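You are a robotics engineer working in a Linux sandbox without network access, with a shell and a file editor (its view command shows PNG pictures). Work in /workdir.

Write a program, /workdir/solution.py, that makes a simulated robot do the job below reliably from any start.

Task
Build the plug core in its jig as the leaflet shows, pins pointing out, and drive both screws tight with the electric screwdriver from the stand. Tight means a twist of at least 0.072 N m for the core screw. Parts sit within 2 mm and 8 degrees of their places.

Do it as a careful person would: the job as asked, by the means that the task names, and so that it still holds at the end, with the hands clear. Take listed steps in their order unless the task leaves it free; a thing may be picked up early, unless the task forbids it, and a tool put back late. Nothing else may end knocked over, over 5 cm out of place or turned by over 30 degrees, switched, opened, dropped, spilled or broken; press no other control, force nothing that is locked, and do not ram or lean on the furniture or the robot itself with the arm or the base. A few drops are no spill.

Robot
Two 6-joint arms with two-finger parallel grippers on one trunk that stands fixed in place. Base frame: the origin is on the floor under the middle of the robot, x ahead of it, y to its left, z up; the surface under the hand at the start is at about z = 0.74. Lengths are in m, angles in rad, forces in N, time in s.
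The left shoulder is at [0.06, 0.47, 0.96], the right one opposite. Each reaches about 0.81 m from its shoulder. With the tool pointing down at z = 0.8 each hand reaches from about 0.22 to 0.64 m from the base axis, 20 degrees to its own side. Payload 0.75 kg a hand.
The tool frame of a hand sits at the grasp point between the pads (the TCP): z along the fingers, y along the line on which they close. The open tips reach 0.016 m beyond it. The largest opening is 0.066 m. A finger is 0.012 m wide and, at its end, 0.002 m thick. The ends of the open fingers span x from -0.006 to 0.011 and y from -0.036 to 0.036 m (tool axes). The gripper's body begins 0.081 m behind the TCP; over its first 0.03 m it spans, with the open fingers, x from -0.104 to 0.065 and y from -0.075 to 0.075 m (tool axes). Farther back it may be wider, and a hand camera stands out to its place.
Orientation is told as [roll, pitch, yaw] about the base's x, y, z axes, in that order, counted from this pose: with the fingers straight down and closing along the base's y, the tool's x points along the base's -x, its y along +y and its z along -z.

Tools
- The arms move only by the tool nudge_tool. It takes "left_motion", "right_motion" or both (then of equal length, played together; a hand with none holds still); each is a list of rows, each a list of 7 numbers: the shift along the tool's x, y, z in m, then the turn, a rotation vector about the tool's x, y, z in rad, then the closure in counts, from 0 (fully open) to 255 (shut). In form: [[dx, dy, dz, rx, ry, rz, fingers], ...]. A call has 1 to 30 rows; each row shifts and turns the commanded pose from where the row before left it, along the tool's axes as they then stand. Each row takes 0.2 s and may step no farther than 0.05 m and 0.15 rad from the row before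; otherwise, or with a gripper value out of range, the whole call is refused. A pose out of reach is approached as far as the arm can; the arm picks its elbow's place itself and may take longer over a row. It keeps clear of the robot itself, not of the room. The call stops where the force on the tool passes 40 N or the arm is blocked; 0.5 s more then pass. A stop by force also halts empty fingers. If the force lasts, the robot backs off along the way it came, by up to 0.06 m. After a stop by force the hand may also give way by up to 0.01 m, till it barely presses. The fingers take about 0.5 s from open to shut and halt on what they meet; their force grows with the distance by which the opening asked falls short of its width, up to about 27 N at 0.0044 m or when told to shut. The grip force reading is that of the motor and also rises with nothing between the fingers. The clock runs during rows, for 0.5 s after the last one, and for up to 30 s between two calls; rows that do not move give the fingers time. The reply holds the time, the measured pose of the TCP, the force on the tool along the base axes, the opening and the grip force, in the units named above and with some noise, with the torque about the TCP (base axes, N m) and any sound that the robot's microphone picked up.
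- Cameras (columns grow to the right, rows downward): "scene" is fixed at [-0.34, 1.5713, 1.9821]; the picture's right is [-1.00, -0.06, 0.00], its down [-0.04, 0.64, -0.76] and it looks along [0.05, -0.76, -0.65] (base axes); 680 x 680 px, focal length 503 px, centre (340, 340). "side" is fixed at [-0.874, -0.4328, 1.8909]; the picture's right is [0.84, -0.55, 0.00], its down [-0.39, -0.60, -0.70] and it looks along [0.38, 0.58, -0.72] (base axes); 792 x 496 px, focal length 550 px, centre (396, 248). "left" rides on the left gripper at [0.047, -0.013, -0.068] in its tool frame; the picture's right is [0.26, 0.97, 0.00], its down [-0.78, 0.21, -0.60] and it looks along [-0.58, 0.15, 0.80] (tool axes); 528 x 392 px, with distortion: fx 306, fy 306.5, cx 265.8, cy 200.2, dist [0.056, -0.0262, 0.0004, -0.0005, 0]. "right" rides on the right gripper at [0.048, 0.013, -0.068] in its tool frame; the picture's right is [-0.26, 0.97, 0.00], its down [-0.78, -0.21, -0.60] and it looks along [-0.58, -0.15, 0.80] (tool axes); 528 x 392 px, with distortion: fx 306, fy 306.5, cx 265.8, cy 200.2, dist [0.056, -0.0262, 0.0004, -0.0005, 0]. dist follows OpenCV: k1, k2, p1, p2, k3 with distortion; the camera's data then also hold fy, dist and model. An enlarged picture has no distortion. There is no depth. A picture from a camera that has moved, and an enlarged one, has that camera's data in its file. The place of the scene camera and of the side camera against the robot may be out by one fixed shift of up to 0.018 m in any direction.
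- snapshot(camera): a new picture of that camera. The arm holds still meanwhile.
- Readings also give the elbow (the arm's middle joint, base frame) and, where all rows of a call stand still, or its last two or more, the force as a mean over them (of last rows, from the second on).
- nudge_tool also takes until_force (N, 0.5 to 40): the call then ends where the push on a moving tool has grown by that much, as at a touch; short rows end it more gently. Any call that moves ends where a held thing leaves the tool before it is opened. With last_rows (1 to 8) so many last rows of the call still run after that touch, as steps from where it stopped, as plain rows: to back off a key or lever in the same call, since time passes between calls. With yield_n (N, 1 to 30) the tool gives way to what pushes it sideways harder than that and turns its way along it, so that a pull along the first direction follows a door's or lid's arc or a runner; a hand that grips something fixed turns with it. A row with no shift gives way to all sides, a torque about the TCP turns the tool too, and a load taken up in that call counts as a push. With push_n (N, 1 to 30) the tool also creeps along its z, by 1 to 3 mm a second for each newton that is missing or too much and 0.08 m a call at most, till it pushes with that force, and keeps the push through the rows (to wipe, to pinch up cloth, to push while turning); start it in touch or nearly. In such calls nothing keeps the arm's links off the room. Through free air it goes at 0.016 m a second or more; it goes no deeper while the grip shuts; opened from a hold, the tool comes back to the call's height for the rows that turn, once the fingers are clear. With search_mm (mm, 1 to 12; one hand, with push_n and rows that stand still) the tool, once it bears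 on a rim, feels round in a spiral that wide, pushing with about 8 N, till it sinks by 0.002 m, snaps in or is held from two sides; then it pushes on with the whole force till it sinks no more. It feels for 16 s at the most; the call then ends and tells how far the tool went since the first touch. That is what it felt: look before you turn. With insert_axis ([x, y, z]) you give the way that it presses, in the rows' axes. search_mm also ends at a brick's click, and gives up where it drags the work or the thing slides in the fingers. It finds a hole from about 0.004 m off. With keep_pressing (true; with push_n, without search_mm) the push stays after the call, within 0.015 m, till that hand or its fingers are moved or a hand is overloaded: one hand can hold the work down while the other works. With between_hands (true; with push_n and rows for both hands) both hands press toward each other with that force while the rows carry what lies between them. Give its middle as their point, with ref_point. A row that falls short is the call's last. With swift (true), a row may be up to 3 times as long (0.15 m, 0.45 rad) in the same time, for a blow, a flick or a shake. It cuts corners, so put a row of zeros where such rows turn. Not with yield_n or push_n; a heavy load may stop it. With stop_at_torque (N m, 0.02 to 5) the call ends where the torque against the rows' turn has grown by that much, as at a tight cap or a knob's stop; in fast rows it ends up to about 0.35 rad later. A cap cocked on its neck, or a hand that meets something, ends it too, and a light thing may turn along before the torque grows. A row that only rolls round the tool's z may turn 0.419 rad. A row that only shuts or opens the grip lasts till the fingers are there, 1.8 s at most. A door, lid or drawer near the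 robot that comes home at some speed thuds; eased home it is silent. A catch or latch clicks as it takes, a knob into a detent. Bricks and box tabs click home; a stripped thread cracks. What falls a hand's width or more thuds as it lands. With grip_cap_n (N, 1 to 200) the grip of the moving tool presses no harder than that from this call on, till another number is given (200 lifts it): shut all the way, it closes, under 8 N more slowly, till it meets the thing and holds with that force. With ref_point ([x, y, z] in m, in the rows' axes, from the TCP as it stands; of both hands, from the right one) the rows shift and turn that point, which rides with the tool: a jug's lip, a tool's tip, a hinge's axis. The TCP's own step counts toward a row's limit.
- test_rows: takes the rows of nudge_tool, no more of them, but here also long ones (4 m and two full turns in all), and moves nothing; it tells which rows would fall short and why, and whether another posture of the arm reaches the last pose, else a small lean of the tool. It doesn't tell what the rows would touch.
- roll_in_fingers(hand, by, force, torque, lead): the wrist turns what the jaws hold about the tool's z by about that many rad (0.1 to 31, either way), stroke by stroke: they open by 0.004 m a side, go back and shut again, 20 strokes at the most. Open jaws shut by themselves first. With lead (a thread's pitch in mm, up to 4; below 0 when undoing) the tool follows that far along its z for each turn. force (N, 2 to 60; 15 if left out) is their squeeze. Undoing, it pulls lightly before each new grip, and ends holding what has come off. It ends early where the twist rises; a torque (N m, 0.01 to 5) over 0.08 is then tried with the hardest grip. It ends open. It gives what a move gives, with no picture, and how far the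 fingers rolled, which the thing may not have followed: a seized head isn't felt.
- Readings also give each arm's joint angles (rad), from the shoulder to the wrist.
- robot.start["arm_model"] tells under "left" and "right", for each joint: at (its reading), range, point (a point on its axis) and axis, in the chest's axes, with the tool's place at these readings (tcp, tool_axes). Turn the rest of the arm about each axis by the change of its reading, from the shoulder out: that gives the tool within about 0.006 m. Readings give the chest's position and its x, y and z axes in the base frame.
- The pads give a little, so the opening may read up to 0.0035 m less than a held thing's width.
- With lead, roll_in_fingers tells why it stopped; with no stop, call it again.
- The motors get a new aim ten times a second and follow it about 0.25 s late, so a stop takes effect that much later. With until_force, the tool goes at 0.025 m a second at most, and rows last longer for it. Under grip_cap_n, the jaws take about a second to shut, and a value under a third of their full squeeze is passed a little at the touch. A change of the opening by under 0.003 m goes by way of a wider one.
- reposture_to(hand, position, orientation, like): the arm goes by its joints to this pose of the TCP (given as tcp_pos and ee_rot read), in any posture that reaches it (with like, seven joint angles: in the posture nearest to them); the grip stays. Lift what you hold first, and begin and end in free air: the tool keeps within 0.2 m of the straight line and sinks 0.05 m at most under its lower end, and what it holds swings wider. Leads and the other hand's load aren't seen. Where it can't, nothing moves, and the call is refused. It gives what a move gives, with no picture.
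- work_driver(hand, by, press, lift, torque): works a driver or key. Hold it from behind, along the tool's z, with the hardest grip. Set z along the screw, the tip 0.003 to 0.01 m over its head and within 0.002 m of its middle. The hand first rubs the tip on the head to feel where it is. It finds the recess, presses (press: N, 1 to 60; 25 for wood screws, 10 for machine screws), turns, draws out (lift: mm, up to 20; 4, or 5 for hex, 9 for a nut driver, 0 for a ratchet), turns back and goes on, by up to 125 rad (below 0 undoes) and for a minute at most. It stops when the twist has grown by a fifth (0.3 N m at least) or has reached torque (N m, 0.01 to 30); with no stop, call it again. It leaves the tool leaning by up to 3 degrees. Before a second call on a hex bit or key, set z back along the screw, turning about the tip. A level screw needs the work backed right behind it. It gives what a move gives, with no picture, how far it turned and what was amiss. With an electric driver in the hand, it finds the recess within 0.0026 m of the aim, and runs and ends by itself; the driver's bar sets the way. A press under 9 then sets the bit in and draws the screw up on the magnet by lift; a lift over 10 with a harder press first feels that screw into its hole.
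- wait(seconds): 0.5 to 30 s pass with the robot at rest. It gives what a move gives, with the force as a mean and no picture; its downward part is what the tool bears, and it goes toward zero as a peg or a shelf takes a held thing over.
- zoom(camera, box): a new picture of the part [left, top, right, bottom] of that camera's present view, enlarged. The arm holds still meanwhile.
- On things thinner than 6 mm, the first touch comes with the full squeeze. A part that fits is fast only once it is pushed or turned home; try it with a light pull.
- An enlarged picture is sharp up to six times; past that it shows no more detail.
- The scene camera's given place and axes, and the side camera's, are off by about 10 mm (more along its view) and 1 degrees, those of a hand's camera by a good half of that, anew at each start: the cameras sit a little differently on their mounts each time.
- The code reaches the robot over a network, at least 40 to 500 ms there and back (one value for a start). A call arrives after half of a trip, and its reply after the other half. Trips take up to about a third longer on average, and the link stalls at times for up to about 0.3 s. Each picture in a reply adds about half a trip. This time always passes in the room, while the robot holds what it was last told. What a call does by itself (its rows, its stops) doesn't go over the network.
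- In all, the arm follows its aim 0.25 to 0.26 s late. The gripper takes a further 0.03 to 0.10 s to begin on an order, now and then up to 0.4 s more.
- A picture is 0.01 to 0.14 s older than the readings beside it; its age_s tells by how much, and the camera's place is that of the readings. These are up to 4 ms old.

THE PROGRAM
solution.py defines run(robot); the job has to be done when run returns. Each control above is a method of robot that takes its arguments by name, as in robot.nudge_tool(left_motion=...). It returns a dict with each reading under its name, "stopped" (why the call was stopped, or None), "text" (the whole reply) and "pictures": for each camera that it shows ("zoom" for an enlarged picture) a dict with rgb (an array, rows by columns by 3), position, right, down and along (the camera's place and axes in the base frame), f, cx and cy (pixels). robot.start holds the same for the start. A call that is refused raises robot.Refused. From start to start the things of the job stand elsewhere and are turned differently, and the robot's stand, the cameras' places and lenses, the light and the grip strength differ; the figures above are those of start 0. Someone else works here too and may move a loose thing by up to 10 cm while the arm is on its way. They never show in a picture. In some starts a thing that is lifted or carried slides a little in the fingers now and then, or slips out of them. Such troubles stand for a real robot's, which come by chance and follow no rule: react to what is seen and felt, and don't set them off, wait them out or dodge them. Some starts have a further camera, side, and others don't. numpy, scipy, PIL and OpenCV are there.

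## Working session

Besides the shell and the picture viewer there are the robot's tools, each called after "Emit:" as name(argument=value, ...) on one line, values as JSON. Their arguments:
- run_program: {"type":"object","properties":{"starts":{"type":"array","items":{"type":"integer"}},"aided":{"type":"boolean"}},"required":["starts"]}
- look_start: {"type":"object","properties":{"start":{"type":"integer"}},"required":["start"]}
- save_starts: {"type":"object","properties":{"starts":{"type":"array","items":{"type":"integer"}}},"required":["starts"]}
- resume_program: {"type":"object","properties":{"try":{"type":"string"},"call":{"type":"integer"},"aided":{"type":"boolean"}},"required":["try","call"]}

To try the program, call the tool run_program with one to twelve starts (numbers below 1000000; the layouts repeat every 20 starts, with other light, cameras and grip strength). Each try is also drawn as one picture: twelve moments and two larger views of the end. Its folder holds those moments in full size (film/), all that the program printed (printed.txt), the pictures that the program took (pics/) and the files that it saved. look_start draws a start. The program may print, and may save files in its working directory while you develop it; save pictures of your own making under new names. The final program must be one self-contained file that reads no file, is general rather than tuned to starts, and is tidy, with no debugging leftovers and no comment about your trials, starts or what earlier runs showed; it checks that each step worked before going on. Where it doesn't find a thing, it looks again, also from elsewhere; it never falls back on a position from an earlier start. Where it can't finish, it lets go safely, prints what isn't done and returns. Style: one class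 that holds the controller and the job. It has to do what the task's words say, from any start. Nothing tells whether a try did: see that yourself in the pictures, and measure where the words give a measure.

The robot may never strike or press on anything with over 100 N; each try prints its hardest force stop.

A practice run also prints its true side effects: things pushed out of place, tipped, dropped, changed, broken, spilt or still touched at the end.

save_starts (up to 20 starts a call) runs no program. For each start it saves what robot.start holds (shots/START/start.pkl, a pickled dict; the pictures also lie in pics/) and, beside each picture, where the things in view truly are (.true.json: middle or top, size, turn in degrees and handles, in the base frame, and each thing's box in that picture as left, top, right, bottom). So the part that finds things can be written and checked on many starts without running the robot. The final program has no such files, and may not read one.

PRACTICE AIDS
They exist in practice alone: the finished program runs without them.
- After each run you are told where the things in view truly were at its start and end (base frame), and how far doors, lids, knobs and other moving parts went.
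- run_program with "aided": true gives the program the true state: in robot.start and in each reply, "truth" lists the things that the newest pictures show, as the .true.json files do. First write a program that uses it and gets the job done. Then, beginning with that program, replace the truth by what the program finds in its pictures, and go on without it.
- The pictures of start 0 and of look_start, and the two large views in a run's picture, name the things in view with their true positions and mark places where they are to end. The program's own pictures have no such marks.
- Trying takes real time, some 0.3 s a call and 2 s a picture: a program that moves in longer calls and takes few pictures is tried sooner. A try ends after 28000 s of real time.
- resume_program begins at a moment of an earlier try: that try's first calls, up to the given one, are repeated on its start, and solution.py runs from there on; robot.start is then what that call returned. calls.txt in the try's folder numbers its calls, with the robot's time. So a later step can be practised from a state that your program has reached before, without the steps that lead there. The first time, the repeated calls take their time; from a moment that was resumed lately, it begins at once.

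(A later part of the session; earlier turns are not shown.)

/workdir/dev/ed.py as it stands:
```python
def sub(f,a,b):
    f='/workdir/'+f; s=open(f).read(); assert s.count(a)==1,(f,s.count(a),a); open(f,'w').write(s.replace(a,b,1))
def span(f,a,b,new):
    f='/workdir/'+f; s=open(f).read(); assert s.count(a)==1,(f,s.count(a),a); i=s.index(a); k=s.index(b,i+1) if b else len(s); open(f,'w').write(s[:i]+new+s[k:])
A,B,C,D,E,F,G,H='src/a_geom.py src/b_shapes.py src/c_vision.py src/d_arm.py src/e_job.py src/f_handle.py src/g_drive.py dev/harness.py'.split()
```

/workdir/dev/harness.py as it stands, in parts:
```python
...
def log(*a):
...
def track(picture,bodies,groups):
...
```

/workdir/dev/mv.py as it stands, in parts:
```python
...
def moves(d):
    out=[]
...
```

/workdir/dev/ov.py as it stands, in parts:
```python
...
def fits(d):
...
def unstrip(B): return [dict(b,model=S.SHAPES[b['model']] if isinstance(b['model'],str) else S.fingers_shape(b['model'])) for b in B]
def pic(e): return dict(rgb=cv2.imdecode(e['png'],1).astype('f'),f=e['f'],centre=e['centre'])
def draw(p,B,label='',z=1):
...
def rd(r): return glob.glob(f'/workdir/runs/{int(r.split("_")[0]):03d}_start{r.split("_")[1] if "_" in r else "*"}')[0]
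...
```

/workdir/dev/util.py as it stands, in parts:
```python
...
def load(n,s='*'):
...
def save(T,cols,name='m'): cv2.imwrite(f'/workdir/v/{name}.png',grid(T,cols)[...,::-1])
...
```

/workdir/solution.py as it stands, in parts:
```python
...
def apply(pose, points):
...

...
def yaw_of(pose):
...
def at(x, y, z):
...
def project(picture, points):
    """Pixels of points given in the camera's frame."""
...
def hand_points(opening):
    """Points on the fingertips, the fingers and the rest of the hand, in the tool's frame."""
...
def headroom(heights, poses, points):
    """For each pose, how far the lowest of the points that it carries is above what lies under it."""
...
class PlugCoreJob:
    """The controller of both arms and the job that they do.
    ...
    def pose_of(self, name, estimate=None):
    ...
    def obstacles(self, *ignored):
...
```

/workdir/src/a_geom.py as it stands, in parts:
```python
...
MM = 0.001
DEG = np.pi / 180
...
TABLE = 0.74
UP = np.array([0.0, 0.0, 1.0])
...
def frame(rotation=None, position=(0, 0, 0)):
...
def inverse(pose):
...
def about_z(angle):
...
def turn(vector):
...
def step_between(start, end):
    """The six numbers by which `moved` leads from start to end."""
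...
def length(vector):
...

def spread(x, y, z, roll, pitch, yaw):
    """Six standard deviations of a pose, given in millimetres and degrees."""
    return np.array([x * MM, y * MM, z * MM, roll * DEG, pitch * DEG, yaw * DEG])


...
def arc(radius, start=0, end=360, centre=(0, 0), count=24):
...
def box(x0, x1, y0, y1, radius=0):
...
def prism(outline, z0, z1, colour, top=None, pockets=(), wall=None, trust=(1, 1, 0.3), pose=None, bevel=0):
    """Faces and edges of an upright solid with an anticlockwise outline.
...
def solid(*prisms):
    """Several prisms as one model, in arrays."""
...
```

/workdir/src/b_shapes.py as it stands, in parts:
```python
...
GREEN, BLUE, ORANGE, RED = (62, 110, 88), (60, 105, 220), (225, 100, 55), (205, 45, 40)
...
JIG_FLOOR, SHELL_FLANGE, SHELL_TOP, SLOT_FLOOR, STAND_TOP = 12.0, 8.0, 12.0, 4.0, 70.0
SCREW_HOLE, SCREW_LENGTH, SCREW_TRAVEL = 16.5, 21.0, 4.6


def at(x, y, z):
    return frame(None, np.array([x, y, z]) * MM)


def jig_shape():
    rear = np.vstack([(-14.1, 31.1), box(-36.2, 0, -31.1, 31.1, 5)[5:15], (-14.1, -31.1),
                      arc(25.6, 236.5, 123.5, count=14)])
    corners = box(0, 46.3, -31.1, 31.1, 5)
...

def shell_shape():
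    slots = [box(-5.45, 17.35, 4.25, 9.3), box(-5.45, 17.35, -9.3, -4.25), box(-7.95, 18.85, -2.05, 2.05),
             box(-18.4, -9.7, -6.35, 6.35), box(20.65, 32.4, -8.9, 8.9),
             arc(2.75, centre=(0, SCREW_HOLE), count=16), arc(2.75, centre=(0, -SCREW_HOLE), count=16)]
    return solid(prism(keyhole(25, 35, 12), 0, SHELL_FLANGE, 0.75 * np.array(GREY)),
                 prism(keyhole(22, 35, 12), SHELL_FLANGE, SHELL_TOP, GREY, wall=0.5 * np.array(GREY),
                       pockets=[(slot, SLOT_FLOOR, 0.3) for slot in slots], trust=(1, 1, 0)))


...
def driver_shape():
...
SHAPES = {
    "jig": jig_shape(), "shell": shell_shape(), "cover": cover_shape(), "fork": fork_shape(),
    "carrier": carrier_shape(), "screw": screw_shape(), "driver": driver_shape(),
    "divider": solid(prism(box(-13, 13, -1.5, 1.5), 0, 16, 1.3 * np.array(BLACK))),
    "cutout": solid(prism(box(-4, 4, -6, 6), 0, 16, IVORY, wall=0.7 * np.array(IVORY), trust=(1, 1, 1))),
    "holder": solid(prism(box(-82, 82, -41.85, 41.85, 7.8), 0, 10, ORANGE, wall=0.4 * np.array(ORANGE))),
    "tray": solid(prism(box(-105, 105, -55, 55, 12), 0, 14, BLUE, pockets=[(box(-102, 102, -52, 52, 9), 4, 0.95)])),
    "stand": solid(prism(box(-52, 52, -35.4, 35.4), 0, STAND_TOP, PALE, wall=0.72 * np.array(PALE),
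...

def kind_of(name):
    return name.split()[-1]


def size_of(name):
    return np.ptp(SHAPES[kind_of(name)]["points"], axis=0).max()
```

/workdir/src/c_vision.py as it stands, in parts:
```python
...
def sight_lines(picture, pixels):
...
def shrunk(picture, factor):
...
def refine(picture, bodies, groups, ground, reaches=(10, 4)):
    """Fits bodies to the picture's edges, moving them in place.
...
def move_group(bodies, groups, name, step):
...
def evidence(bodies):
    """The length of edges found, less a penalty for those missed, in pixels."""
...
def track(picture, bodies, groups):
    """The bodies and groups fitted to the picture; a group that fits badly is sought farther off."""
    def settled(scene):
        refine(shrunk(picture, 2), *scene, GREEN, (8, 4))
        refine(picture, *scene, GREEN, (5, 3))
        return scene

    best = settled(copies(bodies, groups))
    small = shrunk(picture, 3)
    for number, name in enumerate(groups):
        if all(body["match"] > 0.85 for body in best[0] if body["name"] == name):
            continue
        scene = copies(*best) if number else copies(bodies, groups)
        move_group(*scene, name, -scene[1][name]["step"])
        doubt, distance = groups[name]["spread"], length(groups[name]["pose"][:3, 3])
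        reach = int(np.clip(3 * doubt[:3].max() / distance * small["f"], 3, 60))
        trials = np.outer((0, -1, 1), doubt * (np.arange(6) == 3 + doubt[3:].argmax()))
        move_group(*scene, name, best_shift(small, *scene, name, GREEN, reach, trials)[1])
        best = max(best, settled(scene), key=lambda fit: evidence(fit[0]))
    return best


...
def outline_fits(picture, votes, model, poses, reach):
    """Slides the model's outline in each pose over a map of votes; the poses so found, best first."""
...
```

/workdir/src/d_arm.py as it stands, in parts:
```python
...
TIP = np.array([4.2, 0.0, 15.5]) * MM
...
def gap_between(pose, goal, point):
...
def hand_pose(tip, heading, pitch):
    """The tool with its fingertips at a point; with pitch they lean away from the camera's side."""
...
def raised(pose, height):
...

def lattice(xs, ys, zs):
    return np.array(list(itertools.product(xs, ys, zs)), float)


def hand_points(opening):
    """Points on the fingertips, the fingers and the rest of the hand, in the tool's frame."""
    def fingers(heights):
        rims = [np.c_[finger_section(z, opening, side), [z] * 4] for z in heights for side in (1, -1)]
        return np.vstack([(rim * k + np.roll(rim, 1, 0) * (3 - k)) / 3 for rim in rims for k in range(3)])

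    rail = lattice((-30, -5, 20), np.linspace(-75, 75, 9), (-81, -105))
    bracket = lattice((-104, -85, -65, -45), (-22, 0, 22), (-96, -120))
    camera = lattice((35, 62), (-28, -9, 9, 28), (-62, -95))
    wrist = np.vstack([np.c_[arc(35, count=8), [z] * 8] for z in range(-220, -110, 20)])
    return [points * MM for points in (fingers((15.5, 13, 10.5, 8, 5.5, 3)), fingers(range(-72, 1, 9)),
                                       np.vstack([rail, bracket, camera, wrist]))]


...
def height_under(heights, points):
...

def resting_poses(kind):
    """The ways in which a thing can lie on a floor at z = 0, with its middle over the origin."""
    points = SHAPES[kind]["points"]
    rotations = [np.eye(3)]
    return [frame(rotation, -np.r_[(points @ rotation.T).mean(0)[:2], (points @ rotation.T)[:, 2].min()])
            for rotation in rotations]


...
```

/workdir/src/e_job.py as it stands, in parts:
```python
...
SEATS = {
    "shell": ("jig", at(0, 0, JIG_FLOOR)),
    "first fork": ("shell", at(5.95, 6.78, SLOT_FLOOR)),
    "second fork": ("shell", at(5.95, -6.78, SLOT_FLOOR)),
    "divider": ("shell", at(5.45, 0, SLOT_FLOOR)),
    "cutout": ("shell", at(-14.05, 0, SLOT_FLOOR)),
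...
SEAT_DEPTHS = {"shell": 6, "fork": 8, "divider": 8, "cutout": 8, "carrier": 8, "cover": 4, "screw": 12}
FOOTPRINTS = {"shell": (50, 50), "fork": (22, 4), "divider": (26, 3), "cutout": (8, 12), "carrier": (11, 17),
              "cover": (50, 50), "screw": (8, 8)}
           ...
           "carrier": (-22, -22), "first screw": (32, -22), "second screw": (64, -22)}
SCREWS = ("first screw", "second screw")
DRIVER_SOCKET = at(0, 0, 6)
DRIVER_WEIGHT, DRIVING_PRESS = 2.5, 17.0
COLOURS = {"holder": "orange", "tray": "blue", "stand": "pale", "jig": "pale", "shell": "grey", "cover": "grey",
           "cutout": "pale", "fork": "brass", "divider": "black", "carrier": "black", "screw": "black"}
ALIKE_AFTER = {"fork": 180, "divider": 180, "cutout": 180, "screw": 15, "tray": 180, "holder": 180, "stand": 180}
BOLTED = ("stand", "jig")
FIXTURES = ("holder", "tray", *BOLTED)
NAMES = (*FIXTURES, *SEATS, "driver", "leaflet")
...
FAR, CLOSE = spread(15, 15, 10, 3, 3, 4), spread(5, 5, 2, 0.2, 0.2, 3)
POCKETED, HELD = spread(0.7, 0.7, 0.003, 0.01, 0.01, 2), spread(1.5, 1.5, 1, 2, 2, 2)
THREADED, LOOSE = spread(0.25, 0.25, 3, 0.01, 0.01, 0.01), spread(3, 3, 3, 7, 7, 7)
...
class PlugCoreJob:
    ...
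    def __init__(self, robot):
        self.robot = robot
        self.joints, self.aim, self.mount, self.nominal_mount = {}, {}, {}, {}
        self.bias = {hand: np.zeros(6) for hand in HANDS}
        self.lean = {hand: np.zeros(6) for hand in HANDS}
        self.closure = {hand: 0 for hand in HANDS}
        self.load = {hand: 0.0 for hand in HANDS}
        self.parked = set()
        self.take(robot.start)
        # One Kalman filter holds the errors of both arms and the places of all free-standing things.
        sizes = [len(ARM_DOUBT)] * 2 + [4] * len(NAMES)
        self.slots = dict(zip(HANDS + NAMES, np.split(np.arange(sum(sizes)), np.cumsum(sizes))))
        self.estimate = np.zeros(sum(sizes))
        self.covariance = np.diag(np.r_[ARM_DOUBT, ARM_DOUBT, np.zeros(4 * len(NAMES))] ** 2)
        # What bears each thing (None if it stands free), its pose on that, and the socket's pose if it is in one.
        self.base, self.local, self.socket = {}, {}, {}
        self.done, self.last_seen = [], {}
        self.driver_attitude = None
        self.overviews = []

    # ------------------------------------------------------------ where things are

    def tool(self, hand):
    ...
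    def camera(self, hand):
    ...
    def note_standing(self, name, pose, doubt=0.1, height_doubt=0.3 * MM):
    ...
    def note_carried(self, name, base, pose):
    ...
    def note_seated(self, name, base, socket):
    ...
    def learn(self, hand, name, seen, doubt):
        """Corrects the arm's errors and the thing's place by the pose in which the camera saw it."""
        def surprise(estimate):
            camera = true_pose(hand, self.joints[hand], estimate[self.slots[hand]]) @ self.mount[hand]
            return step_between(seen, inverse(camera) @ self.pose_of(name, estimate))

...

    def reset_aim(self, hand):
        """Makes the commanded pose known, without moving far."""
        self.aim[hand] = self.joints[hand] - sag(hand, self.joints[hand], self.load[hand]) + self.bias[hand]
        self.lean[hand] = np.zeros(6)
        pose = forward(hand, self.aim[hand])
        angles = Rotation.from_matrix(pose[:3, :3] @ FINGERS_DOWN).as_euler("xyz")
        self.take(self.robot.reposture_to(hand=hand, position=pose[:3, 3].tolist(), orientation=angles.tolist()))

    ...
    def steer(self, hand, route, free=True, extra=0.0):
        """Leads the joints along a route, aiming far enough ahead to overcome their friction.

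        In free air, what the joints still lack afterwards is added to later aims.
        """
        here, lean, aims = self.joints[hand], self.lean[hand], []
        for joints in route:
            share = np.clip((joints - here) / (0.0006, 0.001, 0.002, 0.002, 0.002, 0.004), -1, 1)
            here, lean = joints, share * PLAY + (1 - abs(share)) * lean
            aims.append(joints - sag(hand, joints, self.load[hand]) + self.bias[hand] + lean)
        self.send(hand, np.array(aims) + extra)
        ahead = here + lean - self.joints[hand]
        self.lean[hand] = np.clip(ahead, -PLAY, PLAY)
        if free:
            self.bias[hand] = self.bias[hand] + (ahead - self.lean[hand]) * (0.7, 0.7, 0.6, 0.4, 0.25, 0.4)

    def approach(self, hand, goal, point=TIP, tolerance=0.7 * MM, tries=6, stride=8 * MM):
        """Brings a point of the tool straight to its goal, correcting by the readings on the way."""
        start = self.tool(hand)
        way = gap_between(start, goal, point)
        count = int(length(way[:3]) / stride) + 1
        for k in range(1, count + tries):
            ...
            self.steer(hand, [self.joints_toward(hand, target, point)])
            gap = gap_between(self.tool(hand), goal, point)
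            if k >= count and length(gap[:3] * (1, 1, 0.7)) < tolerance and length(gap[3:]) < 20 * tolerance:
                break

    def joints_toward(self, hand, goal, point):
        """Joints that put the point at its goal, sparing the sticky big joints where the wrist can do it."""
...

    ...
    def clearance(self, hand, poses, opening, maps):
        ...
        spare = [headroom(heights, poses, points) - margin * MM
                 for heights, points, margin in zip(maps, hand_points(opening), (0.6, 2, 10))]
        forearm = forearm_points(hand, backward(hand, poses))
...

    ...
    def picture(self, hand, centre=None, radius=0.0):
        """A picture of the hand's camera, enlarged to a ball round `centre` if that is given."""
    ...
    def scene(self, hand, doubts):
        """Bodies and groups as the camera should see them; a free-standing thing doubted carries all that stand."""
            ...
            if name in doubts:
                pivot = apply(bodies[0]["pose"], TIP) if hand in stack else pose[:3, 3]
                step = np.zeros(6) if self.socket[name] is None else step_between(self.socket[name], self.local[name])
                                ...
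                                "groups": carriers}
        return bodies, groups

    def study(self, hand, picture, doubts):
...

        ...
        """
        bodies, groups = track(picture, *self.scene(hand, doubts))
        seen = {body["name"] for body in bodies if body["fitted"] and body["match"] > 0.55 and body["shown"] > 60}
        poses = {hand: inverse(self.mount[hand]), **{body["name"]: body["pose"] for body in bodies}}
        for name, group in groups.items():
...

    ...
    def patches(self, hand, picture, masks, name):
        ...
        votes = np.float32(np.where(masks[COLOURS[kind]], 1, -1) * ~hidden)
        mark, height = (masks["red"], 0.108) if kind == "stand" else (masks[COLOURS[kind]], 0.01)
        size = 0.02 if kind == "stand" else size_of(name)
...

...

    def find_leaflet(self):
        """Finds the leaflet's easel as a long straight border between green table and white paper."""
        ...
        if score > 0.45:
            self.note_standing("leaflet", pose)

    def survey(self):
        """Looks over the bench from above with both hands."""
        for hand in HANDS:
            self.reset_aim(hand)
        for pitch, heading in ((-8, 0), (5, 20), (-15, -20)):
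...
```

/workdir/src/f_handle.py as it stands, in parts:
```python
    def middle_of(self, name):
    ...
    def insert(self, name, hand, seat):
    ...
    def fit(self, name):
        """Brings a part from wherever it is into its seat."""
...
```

View /workdir/v/m.png

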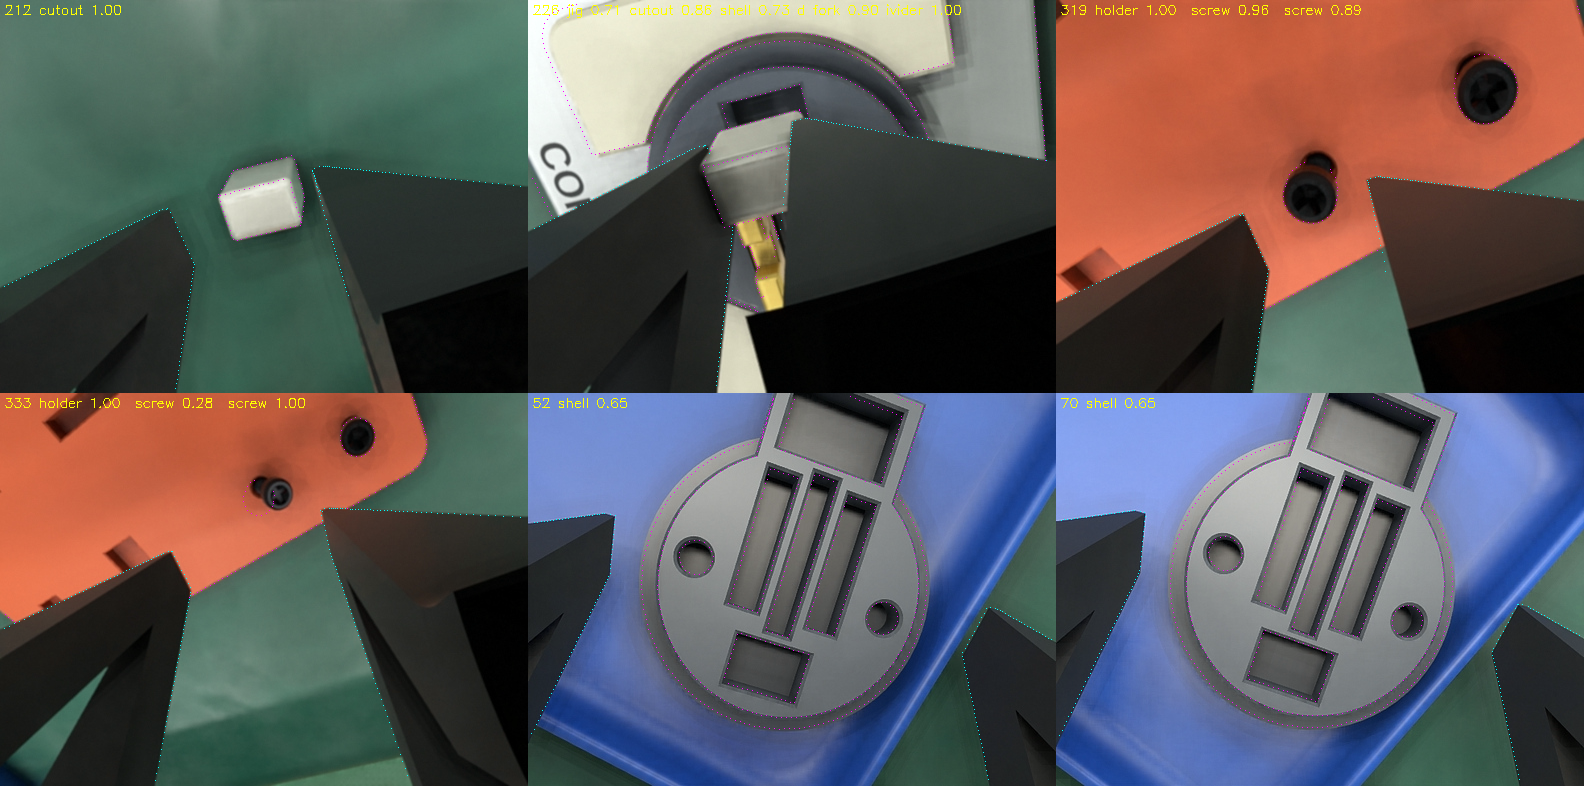

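```bash
cd /workdir && grep -l search_mm dev/*.py runs/*/solution.py; cat > dev/st.py <<'E'
import sys; sys.path[:0]=['/workdir/dev']
from mv import *
def state(r,n):
    j=S.PlugCoreJob.__new__(S.PlugCoreJob); j.__dict__.update(pickle.load(open(rd(r)+f'/state{n}.pkl','rb'))); return j
def flat(e,T,xr,yr,s,tick=10):
    p=pic(e); X,Y=np.meshgrid(np.arange(xr[0],xr[1],1/s),np.arange(yr[1],yr[0],-1/s))
    im=cv2.remap(p['rgb'].astype('u1'),S.project(p,S.apply(T,np.stack([X,Y,0*X],-1)/1000)).astype('f'),None,cv2.INTER_CUBIC)
    for x in range(-200,201,tick):
        for y in range(-200,201,tick): cv2.circle(im,(int(round((x-xr[0])*s)),int(round((yr[1]-y)*s))),2 if x==0==y else 1,(0,255,255),-1)
    return im
def body(e,n): return [b for b in e['out'] if b['name']==n][0]
E
python - <<'E'
import sys; sys.path[:0]=['dev']
from st import *
j=state('27_26',394)
for n in j.base: print(n,j.base[n],(j.pose_of(n)[:3,3]*1000).round(1),round(S.yaw_of(j.pose_of(n))/S.DEG))
j=state('27_22',210); maps=j.obstacles()
for m in moves(rd('27_22')):
    if m['n'] in (200,206,207,208,212): print(m['n'],[round(float(S.headroom(maps[0],m['tool'][None],p)[0])*1000,1) for p in S.hand_points(25)],np.degrees(np.arccos(-m['tool'][2,2])).round(1),(S.apply(m['tool'],np.array([[-104,0,-96],[-104,0,-120]])/1000)*1000).round(0).tolist())
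F=[e for e in fits(rd('27_24')) if e['n']>330 and any(b['name']=='holder' and b['fitted'] and b['shown']>900 for b in e['out'])]
e=F[0]; T=[flat(e,body(e,'holder')['pose']@S.at(0,0,10),(-85,85),(-45,45),6)]
e=[e for e in fits(rd('27_25')) if e['n']==48][0]; T.append(draw(pic(e),unstrip(e['out'])))
save(T,2)
E
```

```text
holder None [ 305.7 -201.8  740.2] -111
jig None [417.8  -8.  739.9] -90
cutout None [ 604.8 -177.2  739.8] -101
stand None [ 488.7 -228.   740.1] -90
driver stand [ 488.7 -228.   746.1] -90
tray None [365.3 222.8 740. ] -80
cover None [373.6 178.6 744. ] -80
leaflet None [545. -30. 740.] -86
first fork shell [424.5 -13.9 755.9] -90
second fork shell [411.4 -13.9 755.9] -90
divider shell [417.6 -14.3 755.9] -90
carrier holder [ 292.4 -173.   744.2] -112
first screw holder [ 273.4 -223.8  744.2] -111
second screw holder [ 261.8 -253.6  744.2] -111
shell jig [418.3  -8.2 751.9] -90
200 [5.2, 16.7, 14.6] 54.8 [[371.0, -12.0, 755.0], [352.0, -12.0, 769.0]]
206 [10.8, 25.5, 8.3] 59.9 [[369.0, -12.0, 749.0], [349.0, -11.0, 761.0]]
207 [20.8, 33.8, -0.3] 67.2 [[375.0, -11.0, 740.0], [353.0, -10.0, 750.0]]
208 [22.6, 35.5, -0.2] 67.9 [[375.0, -10.0, 740.0], [353.0, -10.0, 749.0]]
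212 [23.8, 36.5, 0.5] 68.2 [[375.0, -9.0, 741.0], [353.0, -9.0, 750.0]]
```

View /workdir/v/m.png

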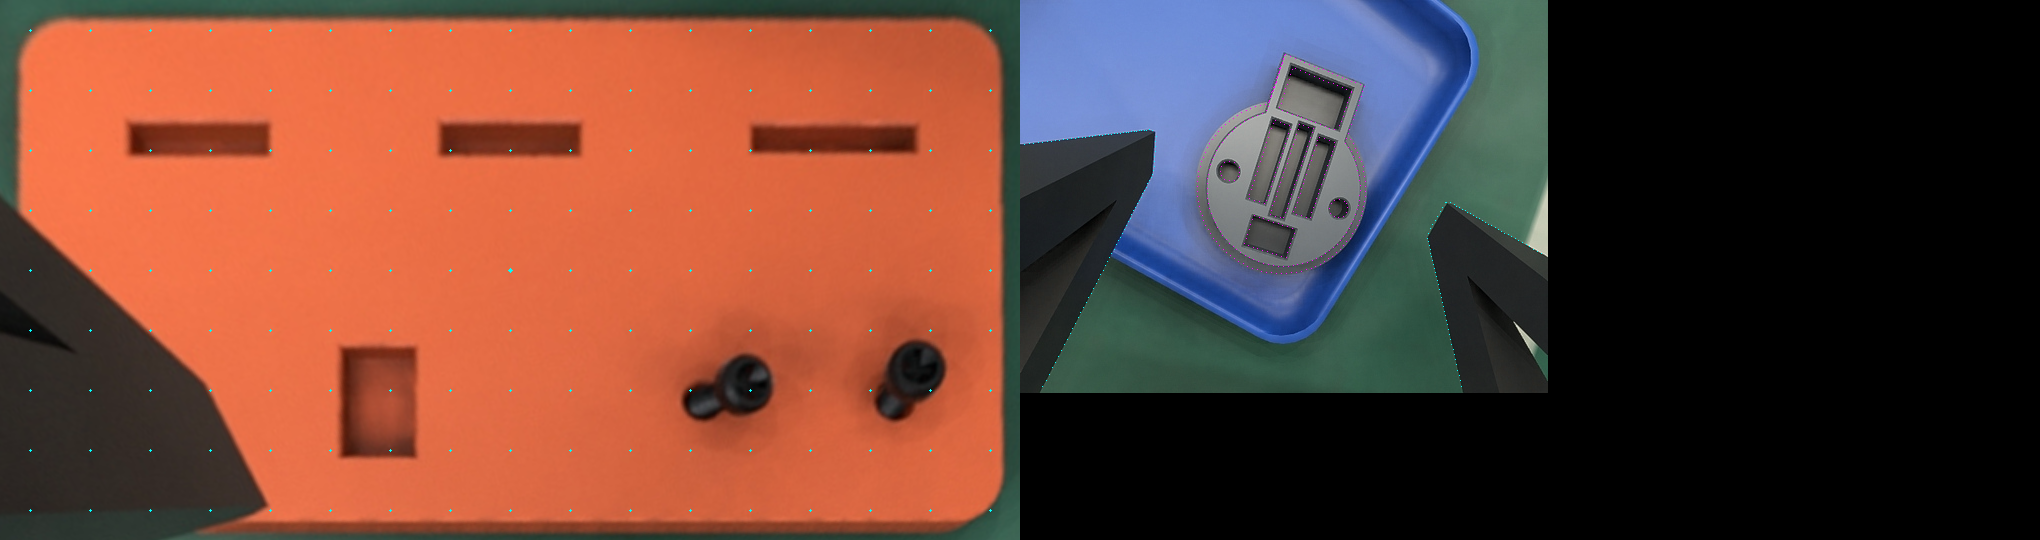

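```bash
cd /workdir && cp -r src /tmp/src_027 && cd dev && python - <<'E'
from ed import *
sub(B,'''SCREW_HOLE, SCREW_LENGTH, SCREW_TRAVEL = 16.5, 21.0, 4.6
''','''SCREW_HOLE, SCREW_LENGTH, SCREW_TRAVEL = 16.5, 21.0, 4.6
FOOTPRINTS = {"shell": (50, 50), "fork": (22, 4), "divider": (26, 3), "cutout": (8, 12), "carrier": (11, 17),
              "cover": (50, 50), "screw": (5, 5)}
POCKETS = {"first fork": (-52, 22), "second fork": (0, 22), "divider": (54, 22), "cutout": (-62, -22),
           "carrier": (-22, -22), "first screw": (32, -22), "second screw": (64, -22)}


def kind_of(name):
    return name.split()[-1]
''')
span(B,'''def kind_of(name):
    return name.split()[-1]


def size_of''','def size_of','')
span(E,'FOOTPRINTS =','SCREWS =','')
sub(B,'def shell_shape():','''def holder_shape():
    pockets = []
    for name, place in POCKETS.items():
        x, y = np.array(FOOTPRINTS[kind_of(name)]) / 2 + 0.8
        pockets.append(((arc(x, count=16) if kind_of(name) == "screw" else box(-x, x, -y, y)) + place, SLOT_FLOOR, 0.5))
    return solid(prism(box(-82, 82, -41.85, 41.85, 7.8), 0, 10, ORANGE, wall=0.4 * np.array(ORANGE), pockets=pockets))


def shell_shape():''')
span(B,'    "holder": solid(','    "tray"','')
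sub(B,'"driver": driver_shape(),','"driver": driver_shape(), "holder": holder_shape(),')
E
cd ..; ./mk full; cat > dev/depth.py <<'E'
import sys; sys.path[:0]=['/workdir/dev']
from st import *
def cases(runs,kind,n=14):
    out=[]
    for r in runs:
        for e in fits(rd(r)):
            if e['tag']!='study' or e['f']<420: continue
            for b in e['out']:
                if S.kind_of(b['name'])==kind and b['fitted'] and b['match']>(.55 if kind=='cover' else .8) and b['shown']>150 and len(b['groups'])>1 and max(c['shown'] for c in e['out'] if c['name'] in('jig','holder'))>550: out.append((e,b['name']))
    return out[::max(1,len(out)//n)]
def bias(C,model=None):
    R=[]
    for e,n in C:
        B=[dict(b,groups=[n]*(b['name']==n),fitted=b['name']==n) for b in unstrip(e['out'])]; b=[b for b in B if b['name']==n][0]; p0=b['pose']
        if model: b['model']=model
        G={n:dict(pose=p0,spread=S.spread(20,20,20,.5,.5,2),step=np.zeros(6))}; S.refine(pic(e),B,G,S.GREEN,(4,3,3))
        R.append(((S.length(b['pose'][:3,3])/S.length(p0[:3,3])-1)*100,b['match']))
    R=np.array(R); return '%d: depth%% %.1f +- %.1f match %.2f'%(len(R),np.median(R[:,0]),R[:,0].std(),R[:,1].mean())
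if __name__=='__main__':
    runs=['27_20','27_22','27_24','27_26','15_3']
    for k in ('shell','fork','divider','cutout','carrier','cover','screw'):
        C=cases(runs[:4],k); print(k,bias(C) if C else None)
E
python dev/depth.py
```

```text
shell 23: depth% -0.3 +- 0.5 match 0.89
fork 17: depth% -0.1 +- 1.6 match 0.92
divider 13: depth% 1.3 +- 3.3 match 0.96
cutout 1: depth% 0.4 +- 0.0 match 0.97
carrier 11: depth% 1.4 +- 1.1 match 0.95
cover 1: depth% -0.0 +- 0.0 match 0.83
screw None
```

```bash
cd /workdir && python - <<'E'
import sys; sys.path[:0]=['dev']
from st import *
from collections import defaultdict
D=defaultdict(list); F=[]
for r in ['27_20','27_21','27_24','27_26','27_25']:
    for e in fits(rd(r)):
        if e['tag']=='study' and e['f']>330:
            for b in e['out']:
                if b['fitted'] and b['shown']>90 and b['match']>.4: D[S.kind_of(b['name'])].append(b['match'])
    F+=[[*m['F'],m['u'][2]] for m in moves(rd(r)) if S.apply(m['tool'],S.TIP)[2]>.795]
for k,v in D.items(): print(k,len(v),np.percentile(v,[0,5,25,50,90]).round(2))
F=np.array(F)
for lo,hi in((0,.6),(.6,1),(1,3)):
    G=F[(F[:,3]>lo)&(F[:,3]<=hi)]; print(len(G),'z',np.percentile(G[:,2],[0,5,50,95,100]),'h',np.percentile(S.length(G[:,:2]),[50,95,100]))
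E
```

```text
holder 66 [0.83 0.96 0.97 1.   1.  ]
fork 80 [0.73 0.79 0.85 0.88 0.95]
divider 36 [0.58 0.67 0.83 0.93 0.98]
carrier 18 [0.72 0.82 0.86 0.95 0.98]
screw 32 [0.89 0.89 0.91 0.94 1.  ]
shell 74 [0.64 0.65 0.75 0.82 0.91]
jig 51 [0.6  0.72 0.78 0.83 0.93]
cutout 5 [0.86 0.88 0.96 0.96 0.99]
cover 5 [0.7  0.72 0.77 0.81 0.82]
22 z [-2.6  -2.18 -1.2   1.36  1.6 ] h [3.02 5.24 5.66]
39 z [-2.   -1.43  0.    0.9   1.  ] h [3.28 4.91 5.56]
192 z [-2.3  -1.6  -0.05  1.24  1.8 ] h [1.91 3.34 3.61]
```

```bash
cd /workdir/dev && python - <<'E'
from ed import *
sub(B,'pockets=[(box(-102, 102, -52, 52, 9), 4, 0.95)]','pockets=[(box(-99, 99, -49, 49, 9), 4, 0.95)]')
span(D,'def resting_poses(kind):',None,'''# ---------------------------------------------------------------- ways to lie and to be held

SIDES = [(0, 0), (90, 0), (-90, 0), (180, 0), (0, -90), (0, 90)]
RESTS = {"fork": SIDES[:3], "divider": SIDES[:4], "carrier": SIDES[:5], "cutout": SIDES,
         "screw": [(83.6, 0), (-83.6, 0), (180, 0)], "driver": SIDES[1:3] + SIDES[4:]}
PAD = TIP - 5 * MM * UP
TIP_CORNERS = TIP + np.array([(-5, 0, 0), (5, 0, 0)]) * MM


def laid_down(kind, rotation):
    """The thing in that attitude on a floor at z = 0, with its middle over the origin."""
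    points = SHAPES[kind]["points"] @ rotation.T
    return frame(rotation, -np.r_[points.mean(0)[:2], points[:, 2].min()])


def resting_poses(kind):
    return [laid_down(kind, turn(np.r_[tilt, 0] * DEG)) for tilt in RESTS.get(kind, SIDES[:1])]


def grips(across, width, cost, middle, leans, *levels):
    """Ways to pinch a thing along `across`, with the pads at `middle` (mm): the tool's pose, width and cost.

    A level is a direction that may be up, and how high the fingertips then are over the middle;
    the hand leans from the first such direction by each of the angles given.
    """
    up, ways = levels[0][0], []
    for side, lean in itertools.product((1, -1), leans):
        back = turn(lean * DEG * across) @ up
        rotation = np.c_[np.cross(back, side * across), side * across, -back]
        corners = (TIP_CORNERS - PAD) @ rotation.T
        pad = np.array(middle) * MM + sum((level * MM - min(corners @ way)) * way for way, level in levels)
        camera_low = rotation[:, 0] @ up < 0 and len(levels) == 1
        ways.append((frame(rotation, pad - rotation @ PAD), width, cost + (lean / (25 if camera_low else 40)) ** 2))
    return ways


def block_grips(size, middle, costs):
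    """Grips on a block that has any side up, and those by which it can be tipped over onto the next side."""
    def level(up, depth):
        half = abs(up @ size) / 2
        return up, max(half - depth, 0.8 - half)

    ways = []
    for across, width, cost in zip(np.eye(3), size, costs):
        for up in [turn(angle * DEG * across).round() @ np.roll(across, 1) for angle in range(0, 360, 90)]:
            if cost is None:
                break
            ways += grips(across, width, cost, middle, range(-48, 49, 6 if up[2] else 16), level(up, 8))
            ways += grips(across, width, cost + 2, middle, range(-48, 49, 8) if up[2] else (), level(up, 5.5))
            ways += grips(across, width, cost + 1, middle, range(36, 55, 3),
                          level(up, 10.5), level(np.cross(across, up), 10.5))
    return ways


def round_grips(width, height, closings, cost):
    """Grips on an upright round thing; `cost` rises with the turn away from closing along its y."""
    return [way for closing in closings
            for way in grips(about_z(closing * DEG)[:, 0], width, cost[0] + cost[1] * abs(closing - 90),
                             (0, 0, height), range(-48, 49, 6), (UP, 0))]


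def grip_table():
    ways = {kind: block_grips((*FOOTPRINTS[kind], 16), (0, 0, 8), costs) for kind, costs in
            (("fork", (0, 3, 2)), ("divider", (0, 3, 1)), ("cutout", (1, 0, 1)), ("carrier", (None, 0, 0)))}
    ways["screw"] = (block_grips((8.6, 8.6, 11), (0, 0, 15.5), (0, None, None))
                     + round_grips(8.6, 13, range(30, 180, 30), (0, 0)))
    ways["shell"] = (round_grips(50, 2.5, (80, 90, 100), (0, 0.02)) + round_grips(50, 4.7, range(40, 141, 10), (1.5, 0))
                     + grips(np.eye(3)[1], 24, 2, (29, 0, 4.7), range(-48, 49, 6), (UP, 0)))
    ways["cover"] = round_grips(50, 7, range(40, 141, 10), (0, 0.01)) + round_grips(50, 11, (60, 90, 120), (2, 0))
    ways["driver"] = [(hand_pose(0.135 * UP, heading * DEG, pitch * DEG), 42, abs(pitch + 72) / 30 + heading % 180 / 9)
                      for heading in range(0, 360, 90) for pitch in range(-90, -64, 5)]
    return {kind: dict(zip(("pose", "width", "cost"), map(np.array, zip(*rows)))) for kind, rows in ways.items()}


GRIPS = grip_table()

''')
# vision: wider second search
span(C,'        trials = np.outer((0, -1, 1)','        move_group(*scene, name, best_shift','''        trials = np.pad(lattice(*[(0, -1.5 * angle, 1.5 * angle) if angle > 0.6 * doubt[3:].max() else (0,)
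                                  for angle in doubt[3:]]), ((0, 0), (3, 0)))
''')
span(D,'def lattice(xs, ys, zs):','def hand_points','')
sub(A,'def spread(x, y, z','''def lattice(xs, ys, zs):
    return np.array(list(itertools.product(xs, ys, zs)), float)


def spread(x, y, z''')
E
grep -n "def " ../src/e_job.py ../src/f_handle.py | wc -l
```

```text
67
```

```bash
cd /workdir/dev && python - <<'E'
from ed import *
# ---- constants
sub(E,'SCREWS = (','''GUIDED = 4
ENTRY_TILTS = {"shell": (1.5, 1.5), "fork": (9, 3.5), "divider": (10, 3), "cutout": (5, 6), "carrier": (4, 5),
               "cover": (-1, -1), "screw": (5, 5)}
SCREWS = (''')
sub(E,'"screw": 15, "tray": 180, "holder": 180, "stand": 180}','"screw": 30, "tray": 180, "stand": 180}')
span(E,'POCKETED, HELD =','HOVER =','''POCKETED, UNPROVEN = spread(0.5, 0.5, 0.003, 0.01, 0.01, 2), spread(0.4, 0.4, 2, 2, 2, 3)
THREADED, LOOSE = spread(0.25, 0.25, 3, 0.01, 0.01, 0.01), spread(3, 3, 3, 8, 8, 8)
HELD, SLID = spread(1.5, 1.5, 1.5, 2, 2, 2), spread(4, 2, 4, 5, 14, 5)
WOBBLY = {"fork": spread(0.7, 0.7, 0.1, 8, 0.5, 2), "divider": spread(0.7, 0.7, 0.1, 9, 0.5, 2),
          "cutout": spread(0.7, 0.7, 0.1, 0.5, 2, 3), "carrier": spread(0.7, 0.7, 0.1, 0.5, 4, 3),
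          "screw": spread(0.7, 0.7, 0.3, 12, 12, 0.01)}
TOUCH, BUMP = 3.0, 14.0
''')
sub(E,'        self.overviews = []\n','''        self.overviews = []
        self.setbacks, self.chance = 0, np.random.default_rng(0)
''')
sub(E,'inverse(camera) @ self.pose_of(name, estimate))','inverse(camera) @ self.pose_of(name, estimate) @ inverse(self.local[name]))')
# ---- moving
sub(E,'    def reset_aim(self, hand):','''    def force(self, hand):
        """What pushes on the tool, the weight of what it carries aside."""
        felt = self.reading.get(hand + "_mean force", self.reading[hand + "_contact_force"])
        return np.array(felt) + UP * DRIVER_WEIGHT * (self.base.get("driver") == hand)

    def reset_aim(self, hand):''')
sub(E,'''        if free:
            self.bias[hand] = self.bias[hand] + (ahead - self.lean[hand]) * (0.7, 0.7, 0.6, 0.4, 0.25, 0.4)
''','''        if free and length(self.force(hand) * (0.4, 0.4, 1)) < TOUCH + 0.5:
            change = (ahead - self.lean[hand]) * (0.7, 0.7, 0.6, 0.4, 0.25, 0.4)
            self.bias[hand] = np.clip(self.bias[hand] + change, -0.025, 0.025)
''')
sub(E,'''            gap = gap_between(self.tool(hand), goal, point)
            if k >= count''','''            if length(self.force(hand)) > BUMP:
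                self.relax(hand)
                raise InterruptedError("the hand has met something")
            gap = gap_between(self.tool(hand), goal, point)
            if k >= count''')
sub(E,'    def joints_toward(self','''    def lower(self, hand, goal, point=TIP, stride=2 * MM):
        """Lets a point of the tool down till it is at its goal or something bears it."""
        def left():
            return -gap_between(self.tool(hand), goal, point)[2]

        weight = self.load[hand]
        for _ in range(int(left() / stride) + 6):
            before = left()
            if before < 0.7 * MM or self.force(hand)[2] > TOUCH:
                break
            self.steer(hand, [self.joints_toward(hand, raised(goal, max(before - stride, 0)), point)], False)
            self.load[hand] -= 1.0 * (before - left() < 0.3 * MM)
        self.load[hand] = weight

    def relax(self, hand):
        """Takes the push off the joints, so that the arm stays put when the fingers open or shut."""
        self.lean[hand] = np.zeros(6)
        self.steer(hand, [self.joints[hand]], False)

    def joints_toward(self''')
sub(E,'(0.6, 2, 10))]','(0.6, 2, 7))]')
# ---- looking
span(E,'                pivot = apply(bodies[0]["pose"], TIP) if hand','        return bodies, groups','''                pivot = (bodies[0]["pose"] @ frame(None, PAD) if self.base[name] == hand else
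                         pose if self.base[name] else pose @ inverse(self.local[name]))
                step = np.zeros(6) if self.socket[name] is None else step_between(self.socket[name], self.local[name])
                groups[name] = {"pose": pivot, "spread": doubts[name], "step": step, "groups": carriers}
''')
sub(E,'''        seen = {body["name"] for body in bodies if body["fitted"] and body["match"] > 0.55 and body["shown"] > 60}
''','''        seen = {body["name"] for body in bodies if body["fitted"] and body["shown"] > 60
                and body["match"] > (0.7 if body["name"] in POCKETS else 0.55)}
''')
span(E,'        mark, height = (masks["red"]','    def find_leaflet','''        mark, size = (masks["red"], 0.02) if kind == "stand" else (masks[COLOURS[kind]], size_of(name))
        heights = self.obstacles(*NAMES * (name in FIXTURES))[0] + (0.108 if kind == "stand" else 0.006)
        found = []
        for outline in cv2.findContours(np.uint8(mark & ~hidden), cv2.RETR_LIST, cv2.CHAIN_APPROX_NONE)[0]:
            if cv2.contourArea(outline, True) < -6:
                middle, sides, _ = cv2.minAreaRect(outline)
                depths = np.arange(0.05, 0.7, MM)
                sight = apply(camera, np.outer(depths, sight_lines(picture, middle)))
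                hit = np.argmax(sight[:, 2] < height_under(heights, sight))
                ratio = (max(sides) + 1) * depths[hit] / picture["f"] / size
                if hit and 0.4 < ratio < 1.7 and self.on_bench(sight[hit]):
                    found.append((abs(np.log(ratio)), sight[hit]))
        return [(votes, point) for _, point in sorted(found, key=lambda patch: patch[0])[:3]]

    def on_bench(self, points, margin=0.0):
        """Whether points lie over this station's part of the bench, to which the jig is bolted."""
        if "jig" not in self.base:
            return np.all(abs(points[..., :2] - (0.44, 0)) < (0.28, 0.52), -1)
        return np.all(abs(apply(inverse(self.pose_of("jig")), points)[..., :2]) + margin < (0.385, 0.23), -1)

    def likely_poses(self, hand, wide, votes, spot, kind, rests, count):
        """The attitudes and poses (camera frame) in which a thing near that spot best covers its patch."""
        size, options = size_of(kind), []
        for rest in rests:
            yaws = np.arange(0, 360 if rest[2, 2] < 0.999 else ALIKE_AFTER.get(kind, 360), 6 if size > 0.1 else 15)
            poses = np.array([frame(about_z((yaw - 180) * DEG), spot) @ rest for yaw in yaws])
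            fits = outline_fits(wide, votes, SHAPES[kind], inverse(self.camera(hand)) @ poses, 0.35 * size)
            options += [(kind, rest, pose) for score, pose in fits[:count] if score > 0.3]
        return options

    def best_pose(self, hand, picture, name, options, doubt):
        """Fits the options to the picture's edges and returns the best one's body, with its attitude and doubt."""
        fits = []
        for kind, rest, pose in options:
            bodies = self.scene(hand, {})[0][:1 if name in FIXTURES else None]
            bodies.append({"name": name, "kind": kind, "rest": rest, "model": SHAPES[kind], "pose": pose,
                           "groups": [name], "fitted": True})
            if kind == "stand":
                bodies.insert(1, dict(bodies[-1], name="driver", model=SHAPES["driver"], fitted=False))
            pivot = frame(self.camera(hand)[:3, :3].T, pose[:3, 3])
            groups = {name: {"pose": pivot, "spread": doubt, "step": np.zeros(6)}}
            refine(shrunk(picture, 3), bodies, groups, GREEN, (8, 5, 3))
            fits.append((bodies, groups))
        fits = [track(picture, *fit) for fit in sorted(fits, key=lambda fit: -evidence(fit[0]))[:4]]
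        bodies, groups = max(fits, key=lambda fit: evidence(fit[0]))
        return dict(bodies[-1], doubt=groups[name].get("doubt"))

    def recognise(self, hand, wide, votes, point, name):
        """Tries the thing in every attitude on a patch of its colour, and notes it if it fits."""
        kind, size = kind_of(name), size_of(name)
        spot = np.r_[point[:2], TABLE if name in FIXTURES else height_under(self.obstacles()[0], point)]
        options = [option for rival in (("shell", "cover") if kind in ("shell", "cover") else (kind,))
                   for option in self.likely_poses(hand, wide, votes, spot, rival, resting_poses(rival), 8)]
        prop = self.prop_near(spot, size) if name in self.last_seen and name not in FIXTURES else None
        if not options and not prop:
            return False
        if options:
            point = apply(self.camera(hand) @ options[0][2], SHAPES[kind]["points"].mean(0))
        close = self.picture(hand, point, 0.8 * size + 0.01)
        doubt = spread(15, 15, 10 if size > 0.04 else 4, 3, 3, 10)
        found = [self.best_pose(hand, close, name, options, doubt)] if options else []
        if prop and not (found and found[0]["match"] > 0.88):
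            options = self.likely_poses(hand, wide, votes, spot, kind, leaning_poses(kind), 2)
            found += [dict(self.best_pose(hand, close, name, options, LOOSE * 1.5), prop=prop)] if options else []
        found = [body for body in found if body["match"] > (0.72 if name in POCKETS else 0.6)
                 and body["kind"] == kind and body["shown"] > 1.3 * size / body["pose"][2, 3] * close["f"]]
        if found:
            self.note_found(hand, max(found, key=lambda body: evidence([body]) * (0.8 if "prop" in body else 1)), spot[2])
        return bool(found)

    def note_found(self, hand, body, floor):
        name, pose = body["name"], self.camera(hand) @ body["pose"]
        if "prop" in body:
            return self.note_carried(name, body["prop"], pose)
        on_floor = pose @ inverse(body["rest"])
        pose = frame(about_z(yaw_of(on_floor)), (*on_floor[:2, 3], floor)) @ body["rest"]
        self.note_standing(name, pose, height_doubt=(0.5 if floor < TABLE + 5 * MM else 2) * MM)
        self.learn(hand, name, body["pose"] @ inverse(self.local[name]), body["doubt"])
        if name == "stand" and "driver" not in (*self.base, *self.last_seen):
            self.note_seated("driver", "stand", DRIVER_SOCKET)

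    def prop_near(self, point, reach):
        """The fixture, if any, against which a thing at that point may lean."""
        for name in set(FIXTURES) & set(self.base):
            if np.all(abs(apply(inverse(self.pose_of(name)), point)[:2]) < SHAPES[name]["points"].max(0)[:2] + reach / 2):
                return name

''')
sub(E,'''            self.note_standing("leaflet", pose)
''','''            self.note_standing("leaflet", pose)
            for name in [name for name in SEATS if name in self.base]:
                along, back, _ = apply(inverse(pose), self.middle_of(name))
                if back > 0 and abs(along) < 0.21 + back:
                    del self.base[name]
''')
sub(D,'def grips(across','''def leaning_poses(kind):
    """Attitudes some 25 degrees apart in which a thing may have come to lean against something."""
    steepest = 31 if size_of(kind) > 0.04 else 91 if kind in ("divider", "cutout") else 166
    sides = {"screw": 1, "fork": 180, "divider": 180, "cutout": 180}.get(kind, 360)
    return [laid_down(kind, turn((tilt * DEG, 0, 0)) @ about_z(side * DEG)) for tilt in range(15, steepest, 25)
            for side in np.arange(0, sides, min(60, 25 / np.sin(tilt * DEG)))]


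def grips(across''')
E
grep -n "floor_at\|FOOTPRINTS" ../src/*.py
```

```text
../src/b_shapes.py:9:FOOTPRINTS = {"shell": (50, 50), "fork": (22, 4), "divider": (26, 3), "cutout": (8, 12), "carrier": (11, 17),
../src/b_shapes.py:36:        x, y = np.array(FOOTPRINTS[kind_of(name)]) / 2 + 0.8
../src/d_arm.py:206:    ways = {kind: block_grips((*FOOTPRINTS[kind], 16), (0, 0, 8), costs) for kind, costs in
../src/f_handle.py:199:        tilt = np.cross(UP, np.r_[np.minimum(0.6 / np.array(FOOTPRINTS[kind_of(name)]), 5 * DEG) * corner, 0])
```

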